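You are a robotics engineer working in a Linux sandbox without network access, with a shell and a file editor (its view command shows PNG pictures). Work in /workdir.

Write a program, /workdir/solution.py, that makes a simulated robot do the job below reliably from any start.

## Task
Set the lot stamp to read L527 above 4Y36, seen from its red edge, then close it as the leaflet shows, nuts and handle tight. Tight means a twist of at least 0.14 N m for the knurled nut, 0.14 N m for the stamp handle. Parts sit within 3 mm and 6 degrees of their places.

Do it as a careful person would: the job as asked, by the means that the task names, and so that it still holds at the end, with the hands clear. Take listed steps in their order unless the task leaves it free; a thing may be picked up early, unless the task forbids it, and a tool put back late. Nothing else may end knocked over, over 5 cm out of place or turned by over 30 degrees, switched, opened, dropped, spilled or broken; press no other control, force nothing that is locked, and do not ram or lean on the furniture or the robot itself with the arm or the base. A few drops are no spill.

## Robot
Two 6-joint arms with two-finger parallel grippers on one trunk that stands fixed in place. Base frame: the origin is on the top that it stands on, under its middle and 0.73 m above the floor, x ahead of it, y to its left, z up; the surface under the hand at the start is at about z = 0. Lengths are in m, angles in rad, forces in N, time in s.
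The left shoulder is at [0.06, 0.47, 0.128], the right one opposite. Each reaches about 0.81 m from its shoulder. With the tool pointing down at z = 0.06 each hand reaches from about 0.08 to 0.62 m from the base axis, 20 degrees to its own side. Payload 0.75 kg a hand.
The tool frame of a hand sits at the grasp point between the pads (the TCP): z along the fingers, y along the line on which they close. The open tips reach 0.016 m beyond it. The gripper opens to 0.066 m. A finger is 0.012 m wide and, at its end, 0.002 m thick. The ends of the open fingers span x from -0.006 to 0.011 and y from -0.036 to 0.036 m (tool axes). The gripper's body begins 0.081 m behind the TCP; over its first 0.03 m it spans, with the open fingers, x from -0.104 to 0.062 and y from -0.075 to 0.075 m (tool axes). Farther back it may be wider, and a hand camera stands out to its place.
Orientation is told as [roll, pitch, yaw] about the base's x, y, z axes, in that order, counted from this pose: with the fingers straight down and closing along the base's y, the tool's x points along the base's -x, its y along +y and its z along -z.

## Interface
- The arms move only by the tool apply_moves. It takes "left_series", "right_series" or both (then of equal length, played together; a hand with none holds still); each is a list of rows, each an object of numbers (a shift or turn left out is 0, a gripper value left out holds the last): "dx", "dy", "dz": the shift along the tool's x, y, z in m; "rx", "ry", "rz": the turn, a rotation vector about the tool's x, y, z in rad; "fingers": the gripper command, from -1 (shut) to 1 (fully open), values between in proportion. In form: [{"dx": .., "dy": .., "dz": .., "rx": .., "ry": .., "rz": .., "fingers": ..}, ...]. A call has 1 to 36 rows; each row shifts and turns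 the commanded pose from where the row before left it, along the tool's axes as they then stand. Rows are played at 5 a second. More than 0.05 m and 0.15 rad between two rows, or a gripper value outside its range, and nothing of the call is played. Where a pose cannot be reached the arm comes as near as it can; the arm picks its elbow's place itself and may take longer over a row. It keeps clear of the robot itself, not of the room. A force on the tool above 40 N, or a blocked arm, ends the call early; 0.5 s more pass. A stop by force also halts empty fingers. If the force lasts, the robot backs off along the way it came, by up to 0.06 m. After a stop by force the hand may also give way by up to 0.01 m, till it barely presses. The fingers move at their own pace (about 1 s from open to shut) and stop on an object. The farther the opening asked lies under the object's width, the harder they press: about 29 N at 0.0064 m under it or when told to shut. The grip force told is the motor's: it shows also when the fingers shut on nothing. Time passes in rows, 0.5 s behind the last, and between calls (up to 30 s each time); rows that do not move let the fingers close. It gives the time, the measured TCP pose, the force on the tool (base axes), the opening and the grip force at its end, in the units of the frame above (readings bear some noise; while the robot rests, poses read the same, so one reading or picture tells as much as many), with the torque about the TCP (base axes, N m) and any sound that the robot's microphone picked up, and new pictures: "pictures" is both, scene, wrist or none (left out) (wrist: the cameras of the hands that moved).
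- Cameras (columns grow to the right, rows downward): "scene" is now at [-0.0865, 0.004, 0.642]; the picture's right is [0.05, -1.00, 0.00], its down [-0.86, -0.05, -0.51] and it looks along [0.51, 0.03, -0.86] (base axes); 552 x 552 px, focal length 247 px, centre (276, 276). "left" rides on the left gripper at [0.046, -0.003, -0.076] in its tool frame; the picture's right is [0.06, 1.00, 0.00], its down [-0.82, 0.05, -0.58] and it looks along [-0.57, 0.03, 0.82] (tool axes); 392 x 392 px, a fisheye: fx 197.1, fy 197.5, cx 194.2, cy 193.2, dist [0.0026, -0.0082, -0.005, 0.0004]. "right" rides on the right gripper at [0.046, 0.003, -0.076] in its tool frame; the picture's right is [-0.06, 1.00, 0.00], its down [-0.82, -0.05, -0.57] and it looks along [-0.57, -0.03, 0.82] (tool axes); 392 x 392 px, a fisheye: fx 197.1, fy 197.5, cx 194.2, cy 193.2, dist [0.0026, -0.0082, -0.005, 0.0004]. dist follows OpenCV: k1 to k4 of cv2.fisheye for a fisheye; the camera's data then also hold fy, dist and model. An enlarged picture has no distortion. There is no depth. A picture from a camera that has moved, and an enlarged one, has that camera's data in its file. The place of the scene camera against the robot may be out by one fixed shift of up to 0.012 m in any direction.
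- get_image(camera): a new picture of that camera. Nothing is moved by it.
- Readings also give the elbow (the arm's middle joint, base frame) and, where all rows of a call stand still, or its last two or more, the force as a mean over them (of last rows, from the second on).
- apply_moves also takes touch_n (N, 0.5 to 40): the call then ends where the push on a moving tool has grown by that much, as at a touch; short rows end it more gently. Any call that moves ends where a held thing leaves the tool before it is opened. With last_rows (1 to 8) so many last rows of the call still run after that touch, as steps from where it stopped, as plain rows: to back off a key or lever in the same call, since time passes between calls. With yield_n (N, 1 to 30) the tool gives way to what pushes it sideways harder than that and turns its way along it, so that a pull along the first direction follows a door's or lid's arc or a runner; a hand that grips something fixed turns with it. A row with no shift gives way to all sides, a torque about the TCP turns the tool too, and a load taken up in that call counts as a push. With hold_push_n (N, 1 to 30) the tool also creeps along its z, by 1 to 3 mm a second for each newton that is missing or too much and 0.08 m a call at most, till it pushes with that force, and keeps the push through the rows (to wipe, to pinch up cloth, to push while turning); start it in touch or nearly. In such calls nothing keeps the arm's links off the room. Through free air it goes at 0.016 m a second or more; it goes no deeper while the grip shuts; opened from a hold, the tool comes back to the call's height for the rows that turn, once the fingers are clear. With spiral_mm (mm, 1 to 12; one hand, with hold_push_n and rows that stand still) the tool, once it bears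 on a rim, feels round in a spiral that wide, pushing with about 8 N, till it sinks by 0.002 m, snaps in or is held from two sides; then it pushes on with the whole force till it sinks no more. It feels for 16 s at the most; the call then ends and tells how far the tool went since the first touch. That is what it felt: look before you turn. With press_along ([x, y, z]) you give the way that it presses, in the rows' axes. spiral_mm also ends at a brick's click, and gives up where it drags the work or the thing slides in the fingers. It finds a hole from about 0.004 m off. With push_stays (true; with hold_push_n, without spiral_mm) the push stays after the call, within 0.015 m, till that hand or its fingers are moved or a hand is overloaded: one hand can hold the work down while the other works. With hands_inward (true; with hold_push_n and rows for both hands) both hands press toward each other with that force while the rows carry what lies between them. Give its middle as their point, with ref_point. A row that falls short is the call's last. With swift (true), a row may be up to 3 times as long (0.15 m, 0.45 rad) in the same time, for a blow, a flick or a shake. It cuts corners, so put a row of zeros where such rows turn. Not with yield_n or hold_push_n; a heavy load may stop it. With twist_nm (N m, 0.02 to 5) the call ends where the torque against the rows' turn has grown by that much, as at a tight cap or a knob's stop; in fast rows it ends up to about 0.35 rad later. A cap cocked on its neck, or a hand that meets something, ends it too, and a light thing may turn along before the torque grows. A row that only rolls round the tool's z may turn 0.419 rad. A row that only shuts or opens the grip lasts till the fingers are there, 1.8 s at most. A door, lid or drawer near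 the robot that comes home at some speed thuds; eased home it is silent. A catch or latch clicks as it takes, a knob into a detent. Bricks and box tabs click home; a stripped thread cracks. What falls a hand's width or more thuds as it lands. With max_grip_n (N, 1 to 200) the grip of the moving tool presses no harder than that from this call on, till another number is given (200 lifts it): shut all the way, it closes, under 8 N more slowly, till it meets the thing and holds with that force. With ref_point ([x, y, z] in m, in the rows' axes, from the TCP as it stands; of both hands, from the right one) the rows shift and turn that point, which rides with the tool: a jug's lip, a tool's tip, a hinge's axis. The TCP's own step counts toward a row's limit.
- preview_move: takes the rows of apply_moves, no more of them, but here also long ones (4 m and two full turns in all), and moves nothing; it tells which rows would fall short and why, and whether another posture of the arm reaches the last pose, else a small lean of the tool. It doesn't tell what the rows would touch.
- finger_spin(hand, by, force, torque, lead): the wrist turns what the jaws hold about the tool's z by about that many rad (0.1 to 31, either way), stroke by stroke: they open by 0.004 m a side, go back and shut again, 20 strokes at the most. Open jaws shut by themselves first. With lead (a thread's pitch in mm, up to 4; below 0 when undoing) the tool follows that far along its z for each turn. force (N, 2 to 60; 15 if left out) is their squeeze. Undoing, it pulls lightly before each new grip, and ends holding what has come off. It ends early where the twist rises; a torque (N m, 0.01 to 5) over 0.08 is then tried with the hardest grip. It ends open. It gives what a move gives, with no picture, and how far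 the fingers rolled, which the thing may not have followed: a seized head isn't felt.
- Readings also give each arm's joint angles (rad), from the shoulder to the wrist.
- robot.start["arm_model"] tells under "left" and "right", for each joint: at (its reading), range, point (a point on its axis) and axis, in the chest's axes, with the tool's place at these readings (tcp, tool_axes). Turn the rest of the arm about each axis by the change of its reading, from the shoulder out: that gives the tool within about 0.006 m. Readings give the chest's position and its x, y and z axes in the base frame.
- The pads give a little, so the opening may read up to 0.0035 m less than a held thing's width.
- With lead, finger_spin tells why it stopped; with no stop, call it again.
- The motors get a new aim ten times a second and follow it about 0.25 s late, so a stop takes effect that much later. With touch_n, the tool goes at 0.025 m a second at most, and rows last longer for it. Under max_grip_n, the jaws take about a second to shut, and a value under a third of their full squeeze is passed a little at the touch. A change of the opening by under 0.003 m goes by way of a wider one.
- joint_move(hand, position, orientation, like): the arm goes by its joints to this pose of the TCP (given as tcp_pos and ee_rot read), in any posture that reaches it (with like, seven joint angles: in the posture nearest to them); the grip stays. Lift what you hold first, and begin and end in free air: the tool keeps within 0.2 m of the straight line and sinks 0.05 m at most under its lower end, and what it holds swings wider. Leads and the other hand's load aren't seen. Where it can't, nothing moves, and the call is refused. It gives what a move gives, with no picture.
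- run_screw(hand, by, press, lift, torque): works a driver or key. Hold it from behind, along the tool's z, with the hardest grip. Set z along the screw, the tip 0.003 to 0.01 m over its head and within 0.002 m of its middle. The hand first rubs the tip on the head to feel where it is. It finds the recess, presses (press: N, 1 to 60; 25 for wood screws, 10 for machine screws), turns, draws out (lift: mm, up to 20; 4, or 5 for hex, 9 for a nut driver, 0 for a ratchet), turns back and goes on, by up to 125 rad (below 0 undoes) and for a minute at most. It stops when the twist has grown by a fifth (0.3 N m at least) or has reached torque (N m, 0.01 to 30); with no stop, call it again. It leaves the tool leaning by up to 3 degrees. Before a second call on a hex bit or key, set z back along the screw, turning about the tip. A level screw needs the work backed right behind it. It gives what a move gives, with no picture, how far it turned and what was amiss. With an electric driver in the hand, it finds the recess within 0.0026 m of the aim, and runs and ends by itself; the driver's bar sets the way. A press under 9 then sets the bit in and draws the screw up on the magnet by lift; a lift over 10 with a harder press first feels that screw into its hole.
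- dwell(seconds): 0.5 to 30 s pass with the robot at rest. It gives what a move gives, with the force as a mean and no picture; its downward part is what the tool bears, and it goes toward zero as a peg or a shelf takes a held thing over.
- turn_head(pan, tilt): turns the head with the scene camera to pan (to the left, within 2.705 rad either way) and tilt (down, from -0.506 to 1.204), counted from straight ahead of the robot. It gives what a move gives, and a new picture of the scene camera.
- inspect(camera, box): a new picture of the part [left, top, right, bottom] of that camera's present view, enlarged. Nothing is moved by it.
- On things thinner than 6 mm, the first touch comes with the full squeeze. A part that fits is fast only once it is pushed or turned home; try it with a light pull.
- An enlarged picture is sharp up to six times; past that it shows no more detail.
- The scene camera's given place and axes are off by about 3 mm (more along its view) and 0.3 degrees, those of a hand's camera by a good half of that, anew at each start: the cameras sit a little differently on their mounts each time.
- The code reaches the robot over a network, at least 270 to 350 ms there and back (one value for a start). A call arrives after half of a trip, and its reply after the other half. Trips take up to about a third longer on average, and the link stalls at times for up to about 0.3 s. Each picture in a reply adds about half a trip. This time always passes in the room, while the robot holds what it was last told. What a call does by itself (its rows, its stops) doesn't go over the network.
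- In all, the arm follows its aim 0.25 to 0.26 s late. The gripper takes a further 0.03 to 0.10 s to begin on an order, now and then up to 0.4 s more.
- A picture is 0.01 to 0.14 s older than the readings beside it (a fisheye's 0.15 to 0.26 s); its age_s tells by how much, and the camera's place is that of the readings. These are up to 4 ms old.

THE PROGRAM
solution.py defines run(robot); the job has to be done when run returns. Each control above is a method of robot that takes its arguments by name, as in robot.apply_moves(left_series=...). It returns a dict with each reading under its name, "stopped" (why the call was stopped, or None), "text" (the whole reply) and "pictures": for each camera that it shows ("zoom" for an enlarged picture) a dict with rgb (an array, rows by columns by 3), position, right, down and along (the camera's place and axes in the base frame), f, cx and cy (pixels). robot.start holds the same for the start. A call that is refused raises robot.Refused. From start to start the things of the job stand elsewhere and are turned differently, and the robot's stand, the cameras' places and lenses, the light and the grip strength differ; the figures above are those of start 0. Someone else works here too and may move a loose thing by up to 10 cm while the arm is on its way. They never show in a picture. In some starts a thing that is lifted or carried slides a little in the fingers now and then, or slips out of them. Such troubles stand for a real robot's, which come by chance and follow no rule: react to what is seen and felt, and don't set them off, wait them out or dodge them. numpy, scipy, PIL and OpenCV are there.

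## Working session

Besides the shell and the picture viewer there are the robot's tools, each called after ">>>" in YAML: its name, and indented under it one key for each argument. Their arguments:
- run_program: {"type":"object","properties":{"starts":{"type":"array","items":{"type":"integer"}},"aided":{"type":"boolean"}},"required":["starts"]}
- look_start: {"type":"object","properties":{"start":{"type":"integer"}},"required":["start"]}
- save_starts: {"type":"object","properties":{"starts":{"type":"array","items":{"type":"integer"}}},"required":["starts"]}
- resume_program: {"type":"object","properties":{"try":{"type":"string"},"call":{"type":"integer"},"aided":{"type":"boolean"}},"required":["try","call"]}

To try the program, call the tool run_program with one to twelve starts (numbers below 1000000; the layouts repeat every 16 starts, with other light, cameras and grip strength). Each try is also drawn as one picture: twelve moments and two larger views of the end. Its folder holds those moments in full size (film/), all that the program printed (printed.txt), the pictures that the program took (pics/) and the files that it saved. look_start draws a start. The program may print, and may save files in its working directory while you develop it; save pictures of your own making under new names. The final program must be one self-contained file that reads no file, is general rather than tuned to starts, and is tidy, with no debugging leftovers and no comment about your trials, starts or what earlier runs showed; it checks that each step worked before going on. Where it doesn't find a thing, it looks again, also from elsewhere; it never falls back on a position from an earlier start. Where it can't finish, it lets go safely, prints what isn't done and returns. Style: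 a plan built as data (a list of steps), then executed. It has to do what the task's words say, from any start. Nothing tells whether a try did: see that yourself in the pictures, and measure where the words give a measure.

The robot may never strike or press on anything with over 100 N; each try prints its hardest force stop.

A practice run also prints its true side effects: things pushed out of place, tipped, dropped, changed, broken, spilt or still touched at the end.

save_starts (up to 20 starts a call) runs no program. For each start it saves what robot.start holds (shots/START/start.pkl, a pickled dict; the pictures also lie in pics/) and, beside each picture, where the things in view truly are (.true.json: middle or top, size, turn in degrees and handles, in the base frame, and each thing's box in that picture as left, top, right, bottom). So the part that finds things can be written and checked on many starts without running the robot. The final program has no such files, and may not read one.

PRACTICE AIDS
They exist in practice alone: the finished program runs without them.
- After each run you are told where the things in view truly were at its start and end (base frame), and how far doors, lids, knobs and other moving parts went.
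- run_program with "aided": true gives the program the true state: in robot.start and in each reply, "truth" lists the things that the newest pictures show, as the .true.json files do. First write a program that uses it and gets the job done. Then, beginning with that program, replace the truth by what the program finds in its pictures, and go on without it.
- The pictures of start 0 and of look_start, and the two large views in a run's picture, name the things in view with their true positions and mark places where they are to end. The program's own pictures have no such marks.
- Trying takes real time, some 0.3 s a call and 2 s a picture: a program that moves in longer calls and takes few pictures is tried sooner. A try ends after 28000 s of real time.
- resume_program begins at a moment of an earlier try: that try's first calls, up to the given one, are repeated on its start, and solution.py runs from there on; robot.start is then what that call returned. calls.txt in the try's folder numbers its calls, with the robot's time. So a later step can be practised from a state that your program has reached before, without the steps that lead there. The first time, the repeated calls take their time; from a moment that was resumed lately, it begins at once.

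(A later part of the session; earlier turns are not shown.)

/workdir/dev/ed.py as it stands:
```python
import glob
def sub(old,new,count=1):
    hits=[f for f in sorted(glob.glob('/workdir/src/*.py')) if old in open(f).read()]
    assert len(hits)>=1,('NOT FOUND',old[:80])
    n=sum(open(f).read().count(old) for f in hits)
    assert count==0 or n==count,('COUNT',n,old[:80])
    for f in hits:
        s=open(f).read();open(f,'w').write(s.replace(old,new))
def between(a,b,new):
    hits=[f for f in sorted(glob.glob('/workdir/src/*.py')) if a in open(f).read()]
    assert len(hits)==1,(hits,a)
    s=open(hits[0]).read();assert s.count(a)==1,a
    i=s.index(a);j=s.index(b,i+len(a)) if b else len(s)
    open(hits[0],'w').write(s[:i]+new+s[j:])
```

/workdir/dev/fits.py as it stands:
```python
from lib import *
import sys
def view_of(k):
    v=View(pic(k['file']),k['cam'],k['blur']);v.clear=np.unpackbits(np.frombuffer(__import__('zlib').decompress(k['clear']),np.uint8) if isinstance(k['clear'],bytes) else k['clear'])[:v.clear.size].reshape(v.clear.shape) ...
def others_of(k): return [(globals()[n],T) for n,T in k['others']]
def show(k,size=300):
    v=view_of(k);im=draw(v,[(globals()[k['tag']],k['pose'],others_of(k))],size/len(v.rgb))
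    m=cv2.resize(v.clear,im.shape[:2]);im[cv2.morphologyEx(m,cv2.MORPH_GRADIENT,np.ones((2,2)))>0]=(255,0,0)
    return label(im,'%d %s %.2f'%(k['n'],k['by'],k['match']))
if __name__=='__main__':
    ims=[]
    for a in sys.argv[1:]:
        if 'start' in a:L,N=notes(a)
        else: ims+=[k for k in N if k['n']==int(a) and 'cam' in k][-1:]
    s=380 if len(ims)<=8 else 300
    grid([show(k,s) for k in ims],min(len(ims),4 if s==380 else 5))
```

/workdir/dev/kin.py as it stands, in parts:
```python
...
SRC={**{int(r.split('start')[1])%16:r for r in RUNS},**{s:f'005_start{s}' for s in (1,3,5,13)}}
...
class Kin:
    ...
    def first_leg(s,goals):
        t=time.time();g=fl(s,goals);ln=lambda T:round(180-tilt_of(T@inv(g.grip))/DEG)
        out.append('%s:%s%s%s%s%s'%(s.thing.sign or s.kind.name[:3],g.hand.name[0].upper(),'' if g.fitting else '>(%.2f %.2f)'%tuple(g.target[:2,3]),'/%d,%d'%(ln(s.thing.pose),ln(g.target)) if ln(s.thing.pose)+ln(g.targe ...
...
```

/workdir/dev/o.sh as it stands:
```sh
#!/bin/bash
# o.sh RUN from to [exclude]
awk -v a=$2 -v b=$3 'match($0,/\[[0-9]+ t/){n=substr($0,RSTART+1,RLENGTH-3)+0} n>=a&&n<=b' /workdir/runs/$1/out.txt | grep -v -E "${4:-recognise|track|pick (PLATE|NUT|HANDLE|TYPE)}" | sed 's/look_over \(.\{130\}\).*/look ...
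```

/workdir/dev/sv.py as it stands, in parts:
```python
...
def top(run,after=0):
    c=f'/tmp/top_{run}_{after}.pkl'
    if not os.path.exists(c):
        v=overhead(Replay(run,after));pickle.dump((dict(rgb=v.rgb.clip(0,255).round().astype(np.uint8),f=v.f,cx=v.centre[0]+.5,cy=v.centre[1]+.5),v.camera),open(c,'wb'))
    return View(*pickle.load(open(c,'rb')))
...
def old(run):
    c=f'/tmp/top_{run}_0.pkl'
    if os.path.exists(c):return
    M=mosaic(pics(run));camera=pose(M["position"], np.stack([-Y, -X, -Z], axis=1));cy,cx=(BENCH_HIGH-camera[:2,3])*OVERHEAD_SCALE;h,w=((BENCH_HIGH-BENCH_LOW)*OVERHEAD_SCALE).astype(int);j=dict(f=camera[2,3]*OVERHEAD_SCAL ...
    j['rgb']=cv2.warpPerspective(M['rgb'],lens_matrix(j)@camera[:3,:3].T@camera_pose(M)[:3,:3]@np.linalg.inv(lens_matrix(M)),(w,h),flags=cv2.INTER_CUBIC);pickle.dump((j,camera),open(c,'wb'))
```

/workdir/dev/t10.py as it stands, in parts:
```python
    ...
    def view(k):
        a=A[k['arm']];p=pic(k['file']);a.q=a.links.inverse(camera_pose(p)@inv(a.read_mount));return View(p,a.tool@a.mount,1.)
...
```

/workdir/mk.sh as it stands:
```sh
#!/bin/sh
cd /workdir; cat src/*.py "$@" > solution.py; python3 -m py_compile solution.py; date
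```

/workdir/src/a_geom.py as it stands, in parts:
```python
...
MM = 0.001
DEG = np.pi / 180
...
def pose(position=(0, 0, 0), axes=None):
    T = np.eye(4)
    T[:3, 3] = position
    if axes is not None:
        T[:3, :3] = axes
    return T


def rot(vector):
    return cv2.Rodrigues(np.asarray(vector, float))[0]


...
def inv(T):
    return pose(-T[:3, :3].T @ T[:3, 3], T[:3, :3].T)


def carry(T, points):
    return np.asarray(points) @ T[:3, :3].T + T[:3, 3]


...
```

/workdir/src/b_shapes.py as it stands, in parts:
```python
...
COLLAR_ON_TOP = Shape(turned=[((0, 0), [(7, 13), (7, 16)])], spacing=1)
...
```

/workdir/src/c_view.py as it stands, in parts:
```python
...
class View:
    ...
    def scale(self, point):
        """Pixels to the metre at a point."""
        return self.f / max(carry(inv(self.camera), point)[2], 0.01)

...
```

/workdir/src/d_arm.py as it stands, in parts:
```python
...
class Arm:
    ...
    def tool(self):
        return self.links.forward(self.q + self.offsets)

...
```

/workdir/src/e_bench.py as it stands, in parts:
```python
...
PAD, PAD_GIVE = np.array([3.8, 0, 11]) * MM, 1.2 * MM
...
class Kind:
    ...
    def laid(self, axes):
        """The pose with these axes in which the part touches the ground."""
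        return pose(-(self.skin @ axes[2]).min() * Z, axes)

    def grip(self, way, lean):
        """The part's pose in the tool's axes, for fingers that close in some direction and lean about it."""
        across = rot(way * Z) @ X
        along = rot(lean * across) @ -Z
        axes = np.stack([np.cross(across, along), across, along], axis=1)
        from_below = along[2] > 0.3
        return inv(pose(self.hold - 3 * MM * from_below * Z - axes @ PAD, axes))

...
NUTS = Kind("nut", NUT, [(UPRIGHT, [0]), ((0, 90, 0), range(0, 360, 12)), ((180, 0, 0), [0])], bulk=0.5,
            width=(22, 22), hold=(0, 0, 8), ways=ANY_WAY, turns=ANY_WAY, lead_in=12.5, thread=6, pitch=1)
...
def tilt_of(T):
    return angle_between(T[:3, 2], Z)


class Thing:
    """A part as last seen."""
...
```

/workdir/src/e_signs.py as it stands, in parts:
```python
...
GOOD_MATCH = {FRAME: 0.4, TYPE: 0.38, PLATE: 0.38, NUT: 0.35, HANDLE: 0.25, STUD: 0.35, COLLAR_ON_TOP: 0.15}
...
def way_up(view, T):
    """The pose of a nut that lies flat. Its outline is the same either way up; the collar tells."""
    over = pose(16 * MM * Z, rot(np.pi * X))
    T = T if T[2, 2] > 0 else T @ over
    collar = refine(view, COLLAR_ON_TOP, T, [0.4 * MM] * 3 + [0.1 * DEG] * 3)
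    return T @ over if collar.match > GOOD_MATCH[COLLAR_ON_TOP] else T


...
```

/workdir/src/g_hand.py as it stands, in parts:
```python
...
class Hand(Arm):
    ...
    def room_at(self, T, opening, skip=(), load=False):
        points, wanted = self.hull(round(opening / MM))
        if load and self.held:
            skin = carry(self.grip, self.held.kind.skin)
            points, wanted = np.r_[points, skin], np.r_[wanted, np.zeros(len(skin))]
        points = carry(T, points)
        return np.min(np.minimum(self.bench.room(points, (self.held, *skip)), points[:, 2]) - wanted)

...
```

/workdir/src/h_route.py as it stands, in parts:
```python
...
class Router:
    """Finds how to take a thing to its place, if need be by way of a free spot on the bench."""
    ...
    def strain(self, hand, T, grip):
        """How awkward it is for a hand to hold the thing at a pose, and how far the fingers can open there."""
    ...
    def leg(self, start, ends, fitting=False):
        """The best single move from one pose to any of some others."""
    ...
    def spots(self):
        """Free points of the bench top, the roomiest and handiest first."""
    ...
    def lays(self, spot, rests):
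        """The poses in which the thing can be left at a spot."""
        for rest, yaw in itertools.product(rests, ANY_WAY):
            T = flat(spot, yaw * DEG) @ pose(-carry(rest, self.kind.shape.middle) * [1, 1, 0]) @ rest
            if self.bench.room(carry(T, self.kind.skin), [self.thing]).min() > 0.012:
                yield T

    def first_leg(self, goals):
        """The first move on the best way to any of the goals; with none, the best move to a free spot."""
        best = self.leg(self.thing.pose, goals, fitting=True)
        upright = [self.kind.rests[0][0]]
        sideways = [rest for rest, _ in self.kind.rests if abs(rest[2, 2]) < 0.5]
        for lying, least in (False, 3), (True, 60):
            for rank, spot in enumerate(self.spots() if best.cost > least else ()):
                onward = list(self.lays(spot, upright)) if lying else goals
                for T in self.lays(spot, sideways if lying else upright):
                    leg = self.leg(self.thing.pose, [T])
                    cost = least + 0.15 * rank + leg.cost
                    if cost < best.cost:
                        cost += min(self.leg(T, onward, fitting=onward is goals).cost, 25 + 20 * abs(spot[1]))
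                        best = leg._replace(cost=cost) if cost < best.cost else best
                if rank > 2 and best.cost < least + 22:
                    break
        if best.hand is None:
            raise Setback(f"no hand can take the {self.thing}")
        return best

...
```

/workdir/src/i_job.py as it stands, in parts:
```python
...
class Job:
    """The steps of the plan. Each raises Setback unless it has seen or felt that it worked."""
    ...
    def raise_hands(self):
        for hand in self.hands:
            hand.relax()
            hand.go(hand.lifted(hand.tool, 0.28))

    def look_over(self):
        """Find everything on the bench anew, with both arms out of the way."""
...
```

```bash
cd /workdir/dev; cat /tmp/k1.txt | tail -1; cat > t55.py <<'E'
from kin import *
R=Kin();J=Job(R);h=J.hands[0]
t=Thing(NUTS,pose([.3,.2,0])@NUTS.rests[2][0]);J.bench.things=[t];r=Router(J.hands,t)
print(t.pose)
for lean in range(120,250,15):
    g=NUTS.grip(np.pi/2,lean*DEG);tool=t.pose@inv(g)
    print(lean,r.strain(h,t.pose,g),h.room_at(tool,.04,[t])/MM,carry(tool,PAD)/MM)
    for s in (90,-90):
        T=pose([.3,.2,0])@NUTS.laid(rot(s*DEG*Y));tool=T@inv(g)
        if tool[2,2]<0:print('      lying',180-tilt_of(tool)/DEG,r.strain(h,T,g),h.room_at(tool,.04,[t])/MM)
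try:print(r.first_leg([pose([.3,0,.034])]))
except Setback as e:print(e)
E
python3 t55.py
```

```text
5 views [7, 8] t1624 calls 668 pics 179 cpu 29 L:L | 5:L | 2:L | 7:L | 4:L | Y:L | 3:L>(0.27 0.00) | 3:R | 6:L>(0.27 0.00) | 6:R | bac:R | nut:R | r2.0 | nut:R | r5.2 | han:R | r5.2
[[ 1.    0.    0.    0.3 ]
 [ 0.   -1.   -0.    0.2 ]
 [ 0.    0.   -1.    0.01]
 [ 0.    0.    0.    1.  ]]
120 (inf, 0) -1.8401785002543496 [300. 200.   8.]
      lying 30.0 (np.float64(0.08044400951948602), 0.008) 3.3405281013768717
135 (np.float64(4.3983224908249685), 0.003) -0.4246212024587503 [300. 200.   8.]
      lying 45.0 (np.float64(4.072578703156165), 0.003) -0.6660981165156412
150 (np.float64(4.390515574957821), 0.003) -0.08012701892219208 [300. 200.   8.]
      lying 60.000000000000014 (inf, 0) -40.815086637938954
165 (np.float64(0.3741975650397376), 0.008) 0.7468661204907906 [300. 200.   8.]
      lying 75.0 (inf, 0) -77.70755582821033
180 (np.float64(0.34342269025177175), 0.008) 1.9999999999999991 [300. 200.   8.]
      lying 89.99999999999999 (inf, 0) -108.82934487970094
195 (np.float64(0.2873371794810497), 0.008) 0.9798032610830636 [300. 200.   8.]
      lying 75.0 (inf, 0) -26.119488075899426
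210 (np.float64(0.20266950423803035), 0.008) 0.3698729810778069 [300. 200.   8.]
      lying 59.999999999999986 (np.float64(0.39620956018954245), 0.008) 1.159821499745686
225 (inf, 0) -3.6367532368146906 [300. 200.   8.]
      lying 45.0 (np.float64(0.34022126207233333), 0.008) 2.5753787975412488
240 (inf, 0) -43.785741758237904 [300. 200.   8.]
      lying 30.00000000000003 (np.float64(0.25865845769541734), 0.008) 2.9198729810778037
Leg(cost=np.float64(74.55345103342032), hand=<lib.Hand object at 0x7fc375a6d400>, grip=array([[ 0.87, -0.  , -0.5 ,  0.01],
       [ 0.  ,  1.  ,  0.  ,  0.  ],
       [ 0.5 , -0.  ,  0.87,  0.01],
       [ 0.  ,  0.  ,  0.  ,  1.  ]]), side_room=0.008, target=array([[ 0.  , -0.5 ,  0.87,  0.26],
       [ 0.  ,  0.87,  0.5 , -0.  ],
       [-1.  ,  0.  ,  0.  ,  0.01],
       [ 0.  ,  0.  ,  0.  ,  1.  ]]), fitting=False)
```

```bash
cd /workdir/dev; cat > e20.py <<'E'
from ed import *
between('        upright = [self.kind.rests[0][0]]','                    leg = self.leg(self.thing.pose, [T])','''        rests = [[rest for rest, _ in self.kind.rests if round(rest[2, 2]) == up] for up in (1, 0, -1)]
        for quarters, least in enumerate((3, 60, 120)):
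            for rank, spot in enumerate(self.spots() if best.cost > least else ()):
                onward = list(self.lays(spot, rests[quarters - 1])) if quarters else goals
                for T in self.lays(spot, rests[quarters]):
''')
sub('''        """The first move on the best way to any of the goals; with none, the best move to a free spot."""''','''        """The first move on the best way to any of the goals; with none, the best move to a free spot.

        A thing is put down upright if possible, or else one or two quarter turns from that.
        """''')
E
python3 e20.py; (timeout 560 python3 kin.py 12 13 > /tmp/k1.txt 2>&1 &); FLIP=1 timeout 560 python3 kin.py 3 0 2>&1 | tail; sleep 5; cat /tmp/k1.txt
```

```text
3 views [8, 8] t1856 calls 728 pics 193 cpu 55 L:L | 5:L | 2:L | 7:L | 4:L | Y:L | 3:L>(0.30 0.02)/45,45 s3 2s | 3:R>(0.30 0.00)/45,45 | 3:L | typ:L>(0.30 0.00)/45,45 | 6:L | bac:R>(0.15 0.12)/15,15 | bac:L | nut:R>(0.26 0.00) 4s | nut:R>(0.20 -0.00)/30,60 4s | nut:L>(0.26 -0.00)/60,30 | nut:L | l5.2 | nut:R>(0.20 -0.00)/30,60 | nut:L>(0.26 -0.00)/60,30 3s | nut:L/15,15 2s | l5.2 | han:R>(0.25 0.00) | han:L | l5.2
0 views [8, 8] t1752 calls 687 pics 183 cpu 42 L:L | 5:L>(0.21 0.03)/15,15 | 5:R | 2:L>(0.21 0.03) | 2:R | 7:R | 4:L>(0.22 0.05) | 4:R | Y:L>(0.22 0.05) | Y:R | 3:L>(0.30 0.08)/30,60 4s | 3:L>(0.22 0.05)/45,45 2s | 3:R | 6:L>(0.22 0.05) | 6:R | bac:R | nut:R | r5.2 | nut:R | r5.2 | han:R | r5.2
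12 views [8, 8] t1550 calls 614 pics 171 cpu 37 L:L | 5:L | 2:L | 7:L | 4:R | Y:L | 3:L | 6:L | bac:R | nut:R | r5.2 | nut:R>(0.28 -0.07) 5s | nut:R>(0.23 -0.10)/30,60 3s | nut:R>(0.28 -0.07)/60,30 2s | nut:R | r5.2 | han:R | r5.2
13 views [8, 7] t1819 calls 710 pics 189 cpu 47 L:L | 5:L | typ:L>(0.27 0.02)/45,45 | typ:L>(0.28 -0.06)/60,30 s3 | 2:R | 7:L | 4:L | Y:L | 3:L | 6:L>(0.27 0.02) | 6:R | bac:R | nut:L>(0.27 0.05)/60,30 5s | nut:L>(0.28 -0.00)/60,30 | nut:L | l5.2 | nut:R>(0.28 -0.00) 4s | nut:L>(0.28 0.01)/30,60 4s | nut:R>(0.28 0.00)/60,30 | nut:L | l5.2 | han:R | r4.0
```

```bash
cd /workdir/dev; cat > t56.py <<'E'
from kin import *
G=vars(lib)
for k in sys.argv[1:]:
    r=SRC.get(int(k)) or SRC[k]
    if r.startswith('005'):old(r)
    R=Kin();G['overhead']=lambda robot:top(r);J=Job(R);J.raise_hands();J.look_over()
    print(k,r,['%s t%.0f m%.2f'%((t.middle/MM).round(),tilt_of(t.pose)/DEG,t.match) for t in J.bench.things if t.kind is NUTS],flush=True)
E
(python3 t56.py 0 1 2 3 4 5 6 > /tmp/k1.txt 2>&1 &); python3 t56.py 7 8 9 10 11 12 13 15; cat /tmp/k1.txt
```

```text
7 015_start39 ['[ 133. -185.    7.] t0 m0.85', '[392. 103.   7.] t0 m0.49']
8 015_start40 ['[ 282. -317.   14.] t0 m0.71', '[ 354. -190.   14.] t0 m0.64']
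9 015_start41 ['[ 211. -232.   14.] t0 m0.72', '[353. -63.   7.] t0 m0.61']
10 015_start42 ['[ 349. -197.   15.] t0 m0.73', '[440.   8.   7.] t0 m0.69']
11 015_start43 ['[ 243. -247.   15.] t0 m0.74', '[423. -96.   6.] t0 m0.55']
12 018_start76 ['[ 180. -324.   14.] t0 m0.63', '[ 519. -321.    9.] t180 m0.52']
13 005_start13 ['[ 348. -374.   18.] t180 m0.75', '[479.  48.   9.] t180 m0.74']
15 015_start47 ['[362.  72.   6.] t0 m0.66', '[318.  -5.   7.] t0 m0.61']
0 015_start32 ['[ 412. -382.   17.] t180 m0.66', '[ 399. -474.   17.] t180 m0.66']
1 005_start1 ['[476. -57.   6.] t0 m0.73', '[ 418. -330.   17.] t180 m0.71']
2 015_start34 ['[ 432. -252.   17.] t180 m0.70', '[ 250. -132.    7.] t0 m0.56']
3 005_start3 ['[ 125. -258.    7.] t0 m0.72', '[223.   8.   7.] t0 m0.57']
4 015_start36 ['[ 469. -289.   18.] t180 m0.74', '[412.  82.   7.] t0 m0.64']
5 005_start5 ['[434. -31.   6.] t0 m0.70', '[396. -74.   7.] t0 m0.61']
```

```bash
cd /workdir/dev; cat > e21.py <<'E'
from ed import *
sub("Its outline is the same either way up; the collar tells.","Its outline is the same either way up; from near by, the collar tells.")
sub("if collar.match > GOOD_MATCH[COLLAR_ON_TOP] else T","if collar.match > GOOD_MATCH[COLLAR_ON_TOP] and view.scale(T[:3, 3]) > 2.5 / MM else T")
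E
python3 e21.py; cd ..; ./mk.sh dev/logw.py dev/tracew.py
```

```text
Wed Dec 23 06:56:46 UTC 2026
```

>>> run_program:
  starts: [83,85,91,92,93,94,81,82]
  aided: true

```text
start 83: the program ran to its end; ended at 2270 s after 1199 calls; force stops 0; side effects: none; picture: runs/019_start83/film.png
truly, at the start (base frame, m): stamp frame middle [0.427, 0.097, 0.024], turned -61.0 degrees; two type middle [0.327, 0.214, 0.014], turned 140.0 degrees; three type middle [0.497, 0.364, 0.022], turned 125.0 degrees; four type middle [0.346, 0.42, 0.022], turned -110.0 degrees; five type middle [0.313, 0.577, 0.014], turned -23.0 degrees; six type middle [0.275, 0.543, 0.011], turned -173.0 degrees; seven type middle [0.508, 0.552, 0.014], turned -156.0 degrees; letter l type middle [0.441, 0.376, 0.022], turned -87.0 degrees; letter y type middle [0.27, 0.064, 0.014], turned 170.0 degrees; stamp back plate middle [0.447, -0.208, 0.024], turned 84.0 degrees; knurled nut middle [0.223, 0.008, 0.007], turned 169.0 degrees; knurled nut middle [0.124, -0.257, 0.007], turned 47.0 degrees; stamp handle middle [0.468, -0.396, 0.029], turned 65.0 degrees; lot stamp parts board middle [0.347, -0.192, 0.004], turned -81.0 degrees; nine type middle [0.383, 0.285, 0.022], turned -90.0 degrees; eight type middle [0.383, 0.345, 0.022], turned -90.0 degrees
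truly, at the end (base frame, m): stamp frame middle [0.423, 0.087, 0.024], turned -68.0 degrees; two type middle [0.449, 0.085, 0.015], turned -68.0 degrees; three type middle [0.408, 0.069, 0.015], turned -68.0 degrees; four type middle [0.391, 0.111, 0.015], turned -68.0 degrees; five type middle [0.441, 0.107, 0.015], turned -68.0 degrees; six type middle [0.417, 0.048, 0.015], turned -67.0 degrees; letter l type middle [0.432, 0.128, 0.015], turned -68.0 degrees; letter y type middle [0.4, 0.091, 0.015], turned -68.0 degrees; stamp back plate middle [0.425, 0.087, 0.045], turned -67.0 degrees; knurled nut middle [0.401, 0.145, 0.041], turned 124.0 degrees; knurled nut middle [0.448, 0.03, 0.041], turned 11.0 degrees; stamp handle middle [0.424, 0.087, 0.078], turned -167.0 degrees; blue jersey middle [0.142, -0.74, 0.022], its own corners (two of the hem, then the upper outer ends) [[0.192, -0.717, 0.003], [0.138, -0.746, 0.002], [0.109, -0.678, 0.001], [0.185, -0.855, 0.002]], the middle of its top edge [0.096, -0.775, 0.002], 22% lying open; letter m type middle [0.298, 0.405, 0.022], turned -90.0 degrees; lot stamp parts board middle [0.383, 0.375, 0.007], turned -90.0 degrees; eight type middle [0.383, 0.345, 0.022], turned -90.0 degrees

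start 85: the program ran to its end; ended at 2194 s after 1204 calls; force stops 0; side effects: none; picture: runs/019_start85/film.png
truly, at the start (base frame, m): stamp frame middle [0.159, -0.067, 0.024], turned -28.0 degrees; two type middle [0.382, 0.361, 0.022], turned -64.0 degrees; three type middle [0.411, 0.491, 0.014], turned 97.0 degrees; four type middle [0.359, 0.408, 0.022], turned 176.0 degrees; five type middle [0.107, 0.141, 0.014], turned 77.0 degrees; six type middle [0.307, 0.492, 0.014], turned -32.0 degrees; seven type middle [0.217, 0.254, 0.022], turned 15.0 degrees; letter l type middle [0.453, 0.441, 0.014], turned 42.0 degrees; letter y type middle [0.406, 0.076, 0.014], turned 141.0 degrees; stamp back plate middle [0.227, -0.272, 0.024], turned -94.0 degrees; knurled nut middle [0.397, -0.074, 0.007], turned -170.0 degrees; knurled nut middle [0.435, -0.031, 0.007], turned -115.0 degrees; stamp handle middle [0.383, -0.402, 0.037], turned 102.0 degrees; nine type middle [0.333, 0.185, 0.022], turned -90.0 degrees; eight type middle [0.333, 0.245, 0.022], turned -90.0 degrees; lot stamp parts board middle [0.333, 0.275, 0.007], turned -90.0 degrees
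truly, at the end (base frame, m): stamp frame middle [0.161, -0.065, 0.024], turned -25.0 degrees; two type middle [0.181, -0.049, 0.015], turned -25.0 degrees; three type middle [0.162, -0.088, 0.015], turned -25.0 degrees; four type middle [0.121, -0.069, 0.015], turned -25.0 degrees; five type middle [0.16, -0.04, 0.015], turned -25.0 degrees; six type middle [0.184, -0.098, 0.015], turned -25.0 degrees; seven type middle [0.202, -0.059, 0.015], turned -25.0 degrees; letter y type middle [0.142, -0.079, 0.015], turned -25.0 degrees; stamp back plate middle [0.161, -0.063, 0.045], turned -25.0 degrees; knurled nut middle [0.105, -0.038, 0.041], turned -107.0 degrees; knurled nut middle [0.217, -0.09, 0.041], turned -176.0 degrees; stamp handle middle [0.161, -0.063, 0.078], turned 166.0 degrees; lot stamp parts board middle [0.329, -0.38, 0.004], turned -88.0 degrees; letter m type middle [0.248, 0.305, 0.022], turned -90.0 degrees; blue jersey middle [0.092, -0.84, 0.022], its own corners (two of the hem, then the upper outer ends) [[0.142, -0.817, 0.003], [0.088, -0.846, 0.002], [0.059, -0.778, 0.001], [0.135, -0.955, 0.002]], the middle of its top edge [0.046, -0.875, 0.002], 22% lying open; lot stamp parts board middle [0.333, 0.275, 0.007], turned -90.0 degrees

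start 91: the program ran to its end; ended at 1961 s after 970 calls; force stops 0; side effects: none; picture: runs/019_start91/film.png
truly, at the start (base frame, m): stamp frame middle [0.187, 0.147, 0.024], turned 161.0 degrees; two type middle [0.309, 0.595, 0.014], turned -156.0 degrees; three type middle [0.346, 0.548, 0.009], turned -86.0 degrees; four type middle [0.203, 0.285, 0.014], turned -4.0 degrees; five type middle [0.509, 0.195, 0.014], turned 175.0 degrees; six type middle [0.502, 0.491, 0.022], turned -118.0 degrees; seven type middle [0.428, 0.32, 0.022], turned 90.0 degrees; letter l type middle [0.193, 0.441, 0.014], turned -90.0 degrees; letter y type middle [0.429, 0.205, 0.011], turned -39.0 degrees; stamp back plate middle [0.408, 0.051, 0.016], turned 130.0 degrees; knurled nut middle [0.243, -0.246, 0.015], turned 5.0 degrees; knurled nut middle [0.424, -0.095, 0.007], turned -168.0 degrees; stamp handle middle [0.485, -0.212, 0.037], turned -168.0 degrees; nine type middle [0.383, 0.285, 0.022], turned -90.0 degrees; eight type middle [0.383, 0.345, 0.022], turned -90.0 degrees; letter m type middle [0.298, 0.405, 0.022], turned -90.0 degrees
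truly, at the end (base frame, m): stamp frame middle [0.187, 0.147, 0.024], turned 160.0 degrees; two type middle [0.169, 0.129, 0.015], turned 160.0 degrees; three type middle [0.183, 0.17, 0.015], turned 160.0 degrees; four type middle [0.227, 0.154, 0.015], turned 160.0 degrees; five type middle [0.191, 0.121, 0.015], turned 160.0 degrees; seven type middle [0.147, 0.136, 0.015], turned 160.0 degrees; letter l type middle [0.212, 0.113, 0.015], turned 160.0 degrees; letter y type middle [0.204, 0.163, 0.015], turned 160.0 degrees; stamp back plate middle [0.187, 0.146, 0.045], turned -19.0 degrees; knurled nut middle [0.128, 0.167, 0.041], turned -29.0 degrees; knurled nut middle [0.245, 0.125, 0.041], turned 117.0 degrees; stamp handle middle [0.187, 0.146, 0.078], turned -169.0 degrees; letter m type middle [0.298, 0.405, 0.022], turned -90.0 degrees; blue jersey middle [0.142, -0.74, 0.022], its own corners (two of the hem, then the upper outer ends) [[0.192, -0.717, 0.003], [0.138, -0.746, 0.002], [0.109, -0.678, 0.001], [0.185, -0.855, 0.002]], the middle of its top edge [0.096, -0.775, 0.002], 22% lying open; lot stamp parts board middle [0.383, 0.375, 0.007], turned -90.0 degrees; eight type middle [0.383, 0.345, 0.022], turned -90.0 degrees

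start 92: the program ran to its end; ended at 1437 s after 797 calls; force stops 0; side effects: none; picture: runs/019_start92/film.png
truly, at the start (base frame, m): stamp frame middle [0.231, 0.021, 0.024], turned -154.0 degrees; two type middle [0.371, 0.264, 0.022], turned -35.0 degrees; three type middle [0.333, 0.124, 0.014], turned -10.0 degrees; four type middle [0.426, -0.02, 0.014], turned 85.0 degrees; five type middle [0.143, 0.166, 0.014], turned 40.0 degrees; six type middle [0.569, 0.303, 0.014], turned -137.0 degrees; seven type middle [0.366, 0.346, 0.022], turned 44.0 degrees; letter l type middle [0.405, 0.054, 0.014], turned -84.0 degrees; letter y type middle [0.457, 0.319, 0.022], turned 149.0 degrees; stamp back plate middle [0.259, -0.208, 0.022], turned -98.0 degrees; knurled nut middle [0.181, -0.326, 0.015], turned 97.0 degrees; knurled nut middle [0.523, -0.324, 0.007], turned 149.0 degrees; stamp handle middle [0.404, -0.309, 0.037], turned 108.0 degrees; nine type middle [0.324, 0.229, 0.022], turned -92.0 degrees; eight type middle [0.326, 0.289, 0.022], turned -92.0 degrees; lot stamp parts board middle [0.322, -0.374, 0.004], turned -95.0 degrees
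truly, at the end (base frame, m): stamp frame middle [0.231, 0.02, 0.024], turned -154.0 degrees; two type middle [0.232, -0.006, 0.015], turned -154.0 degrees; three type middle [0.212, 0.033, 0.015], turned -154.0 degrees; four type middle [0.253, 0.053, 0.015], turned -154.0 degrees; five type middle [0.252, 0.004, 0.015], turned -154.0 degrees; six type middle [0.191, 0.023, 0.015], turned -154.0 degrees; seven type middle [0.211, -0.016, 0.015], turned -154.0 degrees; letter l type middle [0.273, 0.014, 0.015], turned -154.0 degrees; letter y type middle [0.233, 0.043, 0.015], turned -153.0 degrees; stamp back plate middle [0.352, -0.107, 0.016], turned 0.0 degrees; knurled nut middle [0.181, -0.326, 0.015], turned 97.0 degrees; knurled nut middle [0.523, -0.324, 0.007], turned 149.0 degrees; stamp handle middle [0.404, -0.309, 0.037], turned 108.0 degrees; letter m type middle [0.244, 0.352, 0.022], turned -92.0 degrees; lot stamp parts board middle [0.322, -0.374, 0.004], turned -95.0 degrees; lot stamp parts board middle [0.327, 0.319, 0.007], turned -92.0 degrees

start 93: the program ran to its end; ended at 1768 s after 920 calls; force stops 0; side effects: none; picture: runs/019_start93/film.png
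truly, at the start (base frame, m): stamp frame middle [0.157, 0.027, 0.024], turned 99.0 degrees; two type middle [0.406, 0.505, 0.011], turned 31.0 degrees; three type middle [0.387, 0.537, 0.014], turned -59.0 degrees; four type middle [0.339, 0.326, 0.022], turned 83.0 degrees; five type middle [0.421, 0.064, 0.014], turned 160.0 degrees; six type middle [0.337, 0.122, 0.014], turned -47.0 degrees; seven type middle [0.527, 0.267, 0.022], turned 113.0 degrees; letter l type middle [0.247, 0.331, 0.022], turned -159.0 degrees; letter y type middle [0.331, 0.501, 0.009], turned -75.0 degrees; stamp back plate middle [0.293, -0.178, 0.024], turned -17.0 degrees; knurled nut middle [0.477, 0.048, 0.007], turned -178.0 degrees; knurled nut middle [0.346, -0.373, 0.015], turned -157.0 degrees; stamp handle middle [0.294, -0.348, 0.037], turned -61.0 degrees; nine type middle [0.383, 0.235, 0.022], turned -90.0 degrees; eight type middle [0.383, 0.295, 0.022], turned -90.0 degrees; lot stamp parts board middle [0.383, -0.305, 0.004], turned -90.0 degrees
truly, at the end (base frame, m): stamp frame middle [0.157, 0.027, 0.024], turned 99.0 degrees; two type middle [0.132, 0.035, 0.015], turned 99.0 degrees; three type middle [0.176, 0.041, 0.015], turned 99.0 degrees; four type middle [0.183, -0.004, 0.015], turned 99.0 degrees; five type middle [0.136, 0.012, 0.015], turned 99.0 degrees; six type middle [0.173, 0.065, 0.015], turned 99.0 degrees; seven type middle [0.129, 0.057, 0.015], turned 99.0 degrees; letter l type middle [0.139, -0.011, 0.015], turned 99.0 degrees; letter y type middle [0.18, 0.019, 0.015], turned 99.0 degrees; stamp back plate middle [0.339, -0.002, 0.016], turned -179.0 degrees; knurled nut middle [0.477, 0.048, 0.007], turned -178.0 degrees; knurled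 nut middle [0.346, -0.373, 0.015], turned -157.0 degrees; stamp handle middle [0.294, -0.348, 0.037], turned -61.0 degrees; letter m type middle [0.298, 0.355, 0.022], turned -90.0 degrees; blue jersey middle [0.142, -0.79, 0.022], its own corners (two of the hem, then the upper outer ends) [[0.192, -0.767, 0.003], [0.138, -0.796, 0.002], [0.109, -0.728, 0.001], [0.185, -0.905, 0.002]], the middle of its top edge [0.096, -0.825, 0.002], 22% lying open; lot stamp parts board middle [0.383, 0.325, 0.007], turned -90.0 degrees

start 94: the program ran to its end; ended at 1310 s after 728 calls; force stops 0; side effects: none; picture: runs/019_start94/film.png
truly, at the start (base frame, m): stamp frame middle [0.241, 0.028, 0.024], turned 180.0 degrees; two type middle [0.503, 0.523, 0.014], turned -143.0 degrees; three type middle [0.481, 0.197, 0.022], turned 165.0 degrees; four type middle [0.26, 0.247, 0.022], turned 89.0 degrees; five type middle [0.338, 0.106, 0.014], turned 144.0 degrees; six type middle [0.378, 0.498, 0.014], turned 135.0 degrees; seven type middle [0.434, 0.332, 0.022], turned -12.0 degrees; letter l type middle [0.26, 0.354, 0.022], turned 57.0 degrees; letter y type middle [0.238, 0.143, 0.014], turned 6.0 degrees; stamp back plate middle [0.209, -0.142, 0.022], turned 93.0 degrees; knurled nut middle [0.455, -0.274, 0.015], turned 37.0 degrees; knurled nut middle [0.418, -0.056, 0.007], turned 17.0 degrees; stamp handle middle [0.393, -0.224, 0.037], turned 164.0 degrees; nine type middle [0.383, 0.235, 0.022], turned -90.0 degrees; eight type middle [0.383, 0.295, 0.022], turned -90.0 degrees; letter m type middle [0.298, 0.355, 0.022], turned -90.0 degrees
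truly, at the end (base frame, m): stamp frame middle [0.241, 0.028, 0.024], turned 180.0 degrees; two type middle [0.229, 0.005, 0.015], turned 179.0 degrees; three type middle [0.23, 0.049, 0.015], turned 180.0 degrees; four type middle [0.276, 0.048, 0.015], turned 180.0 degrees; five type middle [0.253, 0.004, 0.015], turned 180.0 degrees; six type middle [0.207, 0.049, 0.015], turned 180.0 degrees; seven type middle [0.207, 0.005, 0.015], turned 179.0 degrees; letter l type middle [0.275, 0.004, 0.015], turned 180.0 degrees; letter y type middle [0.253, 0.049, 0.015], turned 180.0 degrees; stamp back plate middle [0.096, -0.148, 0.016], turned 149.0 degrees; knurled nut middle [0.455, -0.274, 0.015], turned 37.0 degrees; knurled nut middle [0.418, -0.056, 0.007], turned 17.0 degrees; stamp handle middle [0.393, -0.224, 0.037], turned 164.0 degrees; blue jersey middle [0.142, -0.79, 0.022], its own corners (two of the hem, then the upper outer ends) [[0.192, -0.767, 0.003], [0.138, -0.796, 0.002], [0.109, -0.728, 0.001], [0.185, -0.905, 0.002]], the middle of its top edge [0.096, -0.825, 0.002], 22% lying open; letter m type middle [0.298, 0.355, 0.022], turned -90.0 degrees; lot stamp parts board middle [0.383, 0.325, 0.007], turned -90.0 degrees

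start 81: the program ran to its end; ended at 1900 s after 974 calls; force stops 0; side effects: none; picture: runs/019_start81/film.png
truly, at the start (base frame, m): stamp frame middle [0.175, -0.047, 0.024], turned 52.0 degrees; two type middle [0.455, 0.051, 0.014], turned -44.0 degrees; three type middle [0.187, 0.293, 0.009], turned 165.0 degrees; four type middle [0.432, 0.368, 0.022], turned -9.0 degrees; five type middle [0.269, 0.399, 0.022], turned 156.0 degrees; six type middle [0.133, 0.196, 0.014], turned 14.0 degrees; seven type middle [0.52, 0.343, 0.022], turned -103.0 degrees; letter l type middle [0.286, 0.117, 0.014], turned 103.0 degrees; letter y type middle [0.206, 0.078, 0.014], turned 90.0 degrees; stamp back plate middle [0.218, -0.309, 0.023], turned -33.0 degrees; knurled nut middle [0.418, -0.33, 0.015], turned -75.0 degrees; knurled nut middle [0.476, -0.057, 0.007], turned -57.0 degrees; stamp handle middle [0.133, -0.182, 0.029], turned 89.0 degrees; nine type middle [0.383, 0.235, 0.022], turned -90.0 degrees; eight type middle [0.383, 0.295, 0.022], turned -90.0 degrees; letter m type middle [0.298, 0.355, 0.022], turned -90.0 degrees
truly, at the end (base frame, m): stamp frame middle [0.175, -0.05, 0.024], turned 52.0 degrees; three type middle [0.199, -0.054, 0.015], turned 52.0 degrees; four type middle [0.171, -0.09, 0.015], turned 52.0 degrees; five type middle [0.15, -0.045, 0.015], turned 52.0 degrees; six type middle [0.213, -0.036, 0.015], turned 52.0 degrees; letter l type middle [0.136, -0.063, 0.015], turned 52.0 degrees; letter y type middle [0.184, -0.071, 0.015], turned 52.0 degrees; stamp back plate middle [0.174, -0.048, 0.045], turned 52.0 degrees; knurled nut middle [0.212, 0.0, 0.041], turned -28.0 degrees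; knurled nut middle [0.136, -0.098, 0.041], turned 50.0 degrees; stamp handle middle [0.174, -0.048, 0.078], turned 82.0 degrees; letter m type middle [0.298, 0.355, 0.022], turned -90.0 degrees; blue jersey middle [0.141, -0.79, 0.022], its own corners (two of the hem, then the upper outer ends) [[0.191, -0.767, 0.003], [0.137, -0.796, 0.002], [0.109, -0.728, 0.001], [0.185, -0.905, 0.002]], the middle of its top edge [0.096, -0.825, 0.002], 22% lying open; lot stamp parts board middle [0.383, 0.325, 0.007], turned -90.0 degrees; eight type middle [0.383, 0.295, 0.022], turned -90.0 degrees; lot stamp parts board middle [0.383, -0.305, 0.004], turned -90.0 degrees

start 82: the program ran to its end; ended at 2205 s after 1122 calls; force stops 0; side effects: none; picture: runs/019_start82/film.png
truly, at the start (base frame, m): stamp frame middle [0.369, -0.019, 0.024], turned -92.0 degrees; two type middle [0.365, 0.517, 0.014], turned 99.0 degrees; three type middle [0.178, 0.244, 0.014], turned 2.0 degrees; four type middle [0.449, 0.048, 0.014], turned -114.0 degrees; five type middle [0.569, 0.325, 0.014], turned 89.0 degrees; six type middle [0.197, 0.182, 0.014], turned -82.0 degrees; seven type middle [0.1, 0.299, 0.014], turned -49.0 degrees; letter l type middle [0.419, 0.099, 0.014], turned 19.0 degrees; letter y type middle [0.675, 0.315, 0.014], turned -151.0 degrees; stamp back plate middle [0.287, -0.266, 0.024], turned -79.0 degrees; knurled nut middle [0.247, -0.131, 0.007], turned 116.0 degrees; knurled nut middle [0.429, -0.25, 0.015], turned 69.0 degrees; stamp handle middle [0.266, -0.507, 0.029], turned -129.0 degrees; lot stamp parts board middle [0.383, -0.305, 0.004], turned -90.0 degrees; nine type middle [0.383, 0.235, 0.022], turned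 -90.0 degrees; eight type middle [0.383, 0.295, 0.022], turned -90.0 degrees
truly, at the end (base frame, m): stamp frame middle [0.374, -0.017, 0.024], turned -110.0 degrees; two type middle [0.393, -0.036, 0.015], turned -110.0 degrees; three type middle [0.351, -0.021, 0.015], turned -110.0 degrees; four type middle [0.367, 0.022, 0.015], turned -110.0 degrees; six type middle [0.343, -0.042, 0.015], turned -110.0 degrees; seven type middle [0.385, -0.058, 0.015], turned -110.0 degrees; letter l type middle [0.408, 0.007, 0.015], turned -110.0 degrees; letter y type middle [0.359, 0.001, 0.015], turned -110.0 degrees; stamp back plate middle [0.376, -0.018, 0.045], turned 70.0 degrees; knurled nut middle [0.396, 0.041, 0.041], turned 22.0 degrees; knurled nut middle [0.354, -0.076, 0.041], turned 58.0 degrees; stamp handle middle [0.376, -0.018, 0.078], turned 46.0 degrees; blue jersey middle [0.141, -0.79, 0.022], its own corners (two of the hem, then the upper outer ends) [[0.191, -0.767, 0.003], [0.137, -0.796, 0.002], [0.109, -0.728, 0.001], [0.185, -0.905, 0.002]], the middle of its top edge [0.096, -0.825, 0.002], 22% lying open; letter m type middle [0.298, 0.355, 0.022], turned -90.0 degrees; lot stamp parts board middle [0.383, 0.325, 0.007], turned -90.0 degrees; eight type middle [0.383, 0.295, 0.022], turned -90.0 degrees
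```

```bash
cd /workdir/dev; cat > sum.sh <<'E'
#!/bin/bash
for d in /workdir/runs/$1_*; do f=$d/out.txt; [ -f $f ] || f=$d/printed.txt; echo "#### $(basename $d) pushes ok/fail $(grep -c 'push_home.*True' $f)/$(grep -c 'push_home.*False' $f) sitsFalse $(grep -c 'sits False' $f)"; awk 'match($0,/\[[0-9]+ t/){n=substr($0,RSTART+1,RLENGTH-3)+0} /Could not|Not done|set and closed|Traceback|While clear/{print n,$0}' $f | sed 's/; the commanded pose.*//' | cut -c1-140; done
E
chmod +x sum.sh; ./sum.sh 019
```

```text
#### 019_start81 pushes ok/fail 12/1 sitsFalse 0
968 The stamp is set and closed.
#### 019_start82 pushes ok/fail 12/2 sitsFalse 0
487 Could not put on the back plate: the frame is not where it was.
735 Could not run the second nut down: no hand can take the nut.
1116 The stamp is set and closed.
#### 019_start83 pushes ok/fail 12/2 sitsFalse 3
389 Could not proofread the types: the type 2 does not sit right.
428 Could not proofread the types: the type 2 does not sit right.
473 Could not proofread the types: the type 7 does not sit right.
518 Could not proofread the types: no hand can take the type.
1194 The stamp is set and closed.
#### 019_start85 pushes ok/fail 12/6 sitsFalse 0
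123 Could not set the 5: the fingers did not get round the type 5.
1198 The stamp is set and closed.
#### 019_start91 pushes ok/fail 12/0 sitsFalse 0
965 The stamp is set and closed.
#### 019_start92 pushes ok/fail 8/0 sitsFalse 0
196 Could not set the 7: the type 7 is not where it was.
438 Could not put on the back plate: the frame is not where it was.
486 Could not put on the back plate: the frame is not where it was.
539 Could not put on the back plate: the frame is not where it was.
590 Could not put on the back plate: the frame is not where it was.
639 Could not put on the back plate: the frame is not where it was.
685 Could not put on the back plate: the frame is not where it was.
735 Could not put on the back plate: the frame is not where it was.
784 Could not put on the back plate: the frame is not where it was.
793 Not done: put on the back plate; run the first nut nearly down; run the second nut down; ease the second nut; tighten the first nut; tig
#### 019_start93 pushes ok/fail 8/1 sitsFalse 0
215 Could not set the 2: the fingers did not close squarely on the type.
554 Could not put on the back plate: the frame is not where it was.
601 Could not put on the back plate: the frame is not where it was.
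656 Could not put on the back plate: the frame is not where it was.
706 Could not put on the back plate: the frame is not where it was.
761 Could not put on the back plate: the frame is not where it was.
808 Could not put on the back plate: the frame is not where it was.
858 Could not put on the back plate: the frame is not where it was.
909 Could not put on the back plate: the frame is not where it was.
918 Not done: put on the back plate; run the first nut nearly down; run the second nut down; ease the second nut; tighten the first nut; tig
#### 019_start94 pushes ok/fail 8/2 sitsFalse 0
396 Could not put on the back plate: the frame is not where it was.
444 Could not put on the back plate: the frame is not where it was.
484 Could not put on the back plate: the back plate is not where it was.
527 Could not put on the back plate: the frame is not where it was.
574 Could not put on the back plate: the frame is not where it was.
619 Could not put on the back plate: the frame is not where it was.
668 Could not put on the back plate: the frame is not where it was.
715 Could not put on the back plate: the frame is not where it was.
724 Not done: put on the back plate; run the first nut nearly down; run the second nut down; ease the second nut; tighten the first nut; tig
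```

```bash
cd /workdir/dev; ./o.sh 019_start92 420 438 | tail -5; ./o.sh 019_start83 378 389 | tail -5;  python3 fits.py 019_start92 438 486 019_start93 554 019_start94 396 019_start82 487 019_start83 389 428 473
```

```text
[424] scout right back plate [ 264. -207.   21.] y83 t4 true stamp bac [ 259. -208.   22.] y-98 t4
[424] first_leg back plate [ 264. -207.   21.] y83 t4 right c0.3 side 8 lean 4,0 FIT
[435] pick o25.4 F[ 0.6  0.8 -8.3] M0.04[-0.38 -0.11 0.39 | 0.45 -0.03 -0.40]
[438] examine_stamp FRAME m0.37 n360 [2.38 -1.23 -1.39 | -0.01 -0.03 0.62]
Could not put on the back plate: the frame is not where it was.
[387] sits True type 5 true five type [442. 118.  15.] y-61 t0
[388] examine_stamp FRAME m0.59 n340 [1.41 -0.53 3.15 | -0.01 -0.03 0.02]
[389] sits TYPE m0.51 n86 [-4.32 2.23 9.56 | -0.23 -0.41 -0.55]
[389] sits False type 2 true two type [453.  97.  15.] y-61 t0
Could not proofread the types: the type 2 does not sit right.
```

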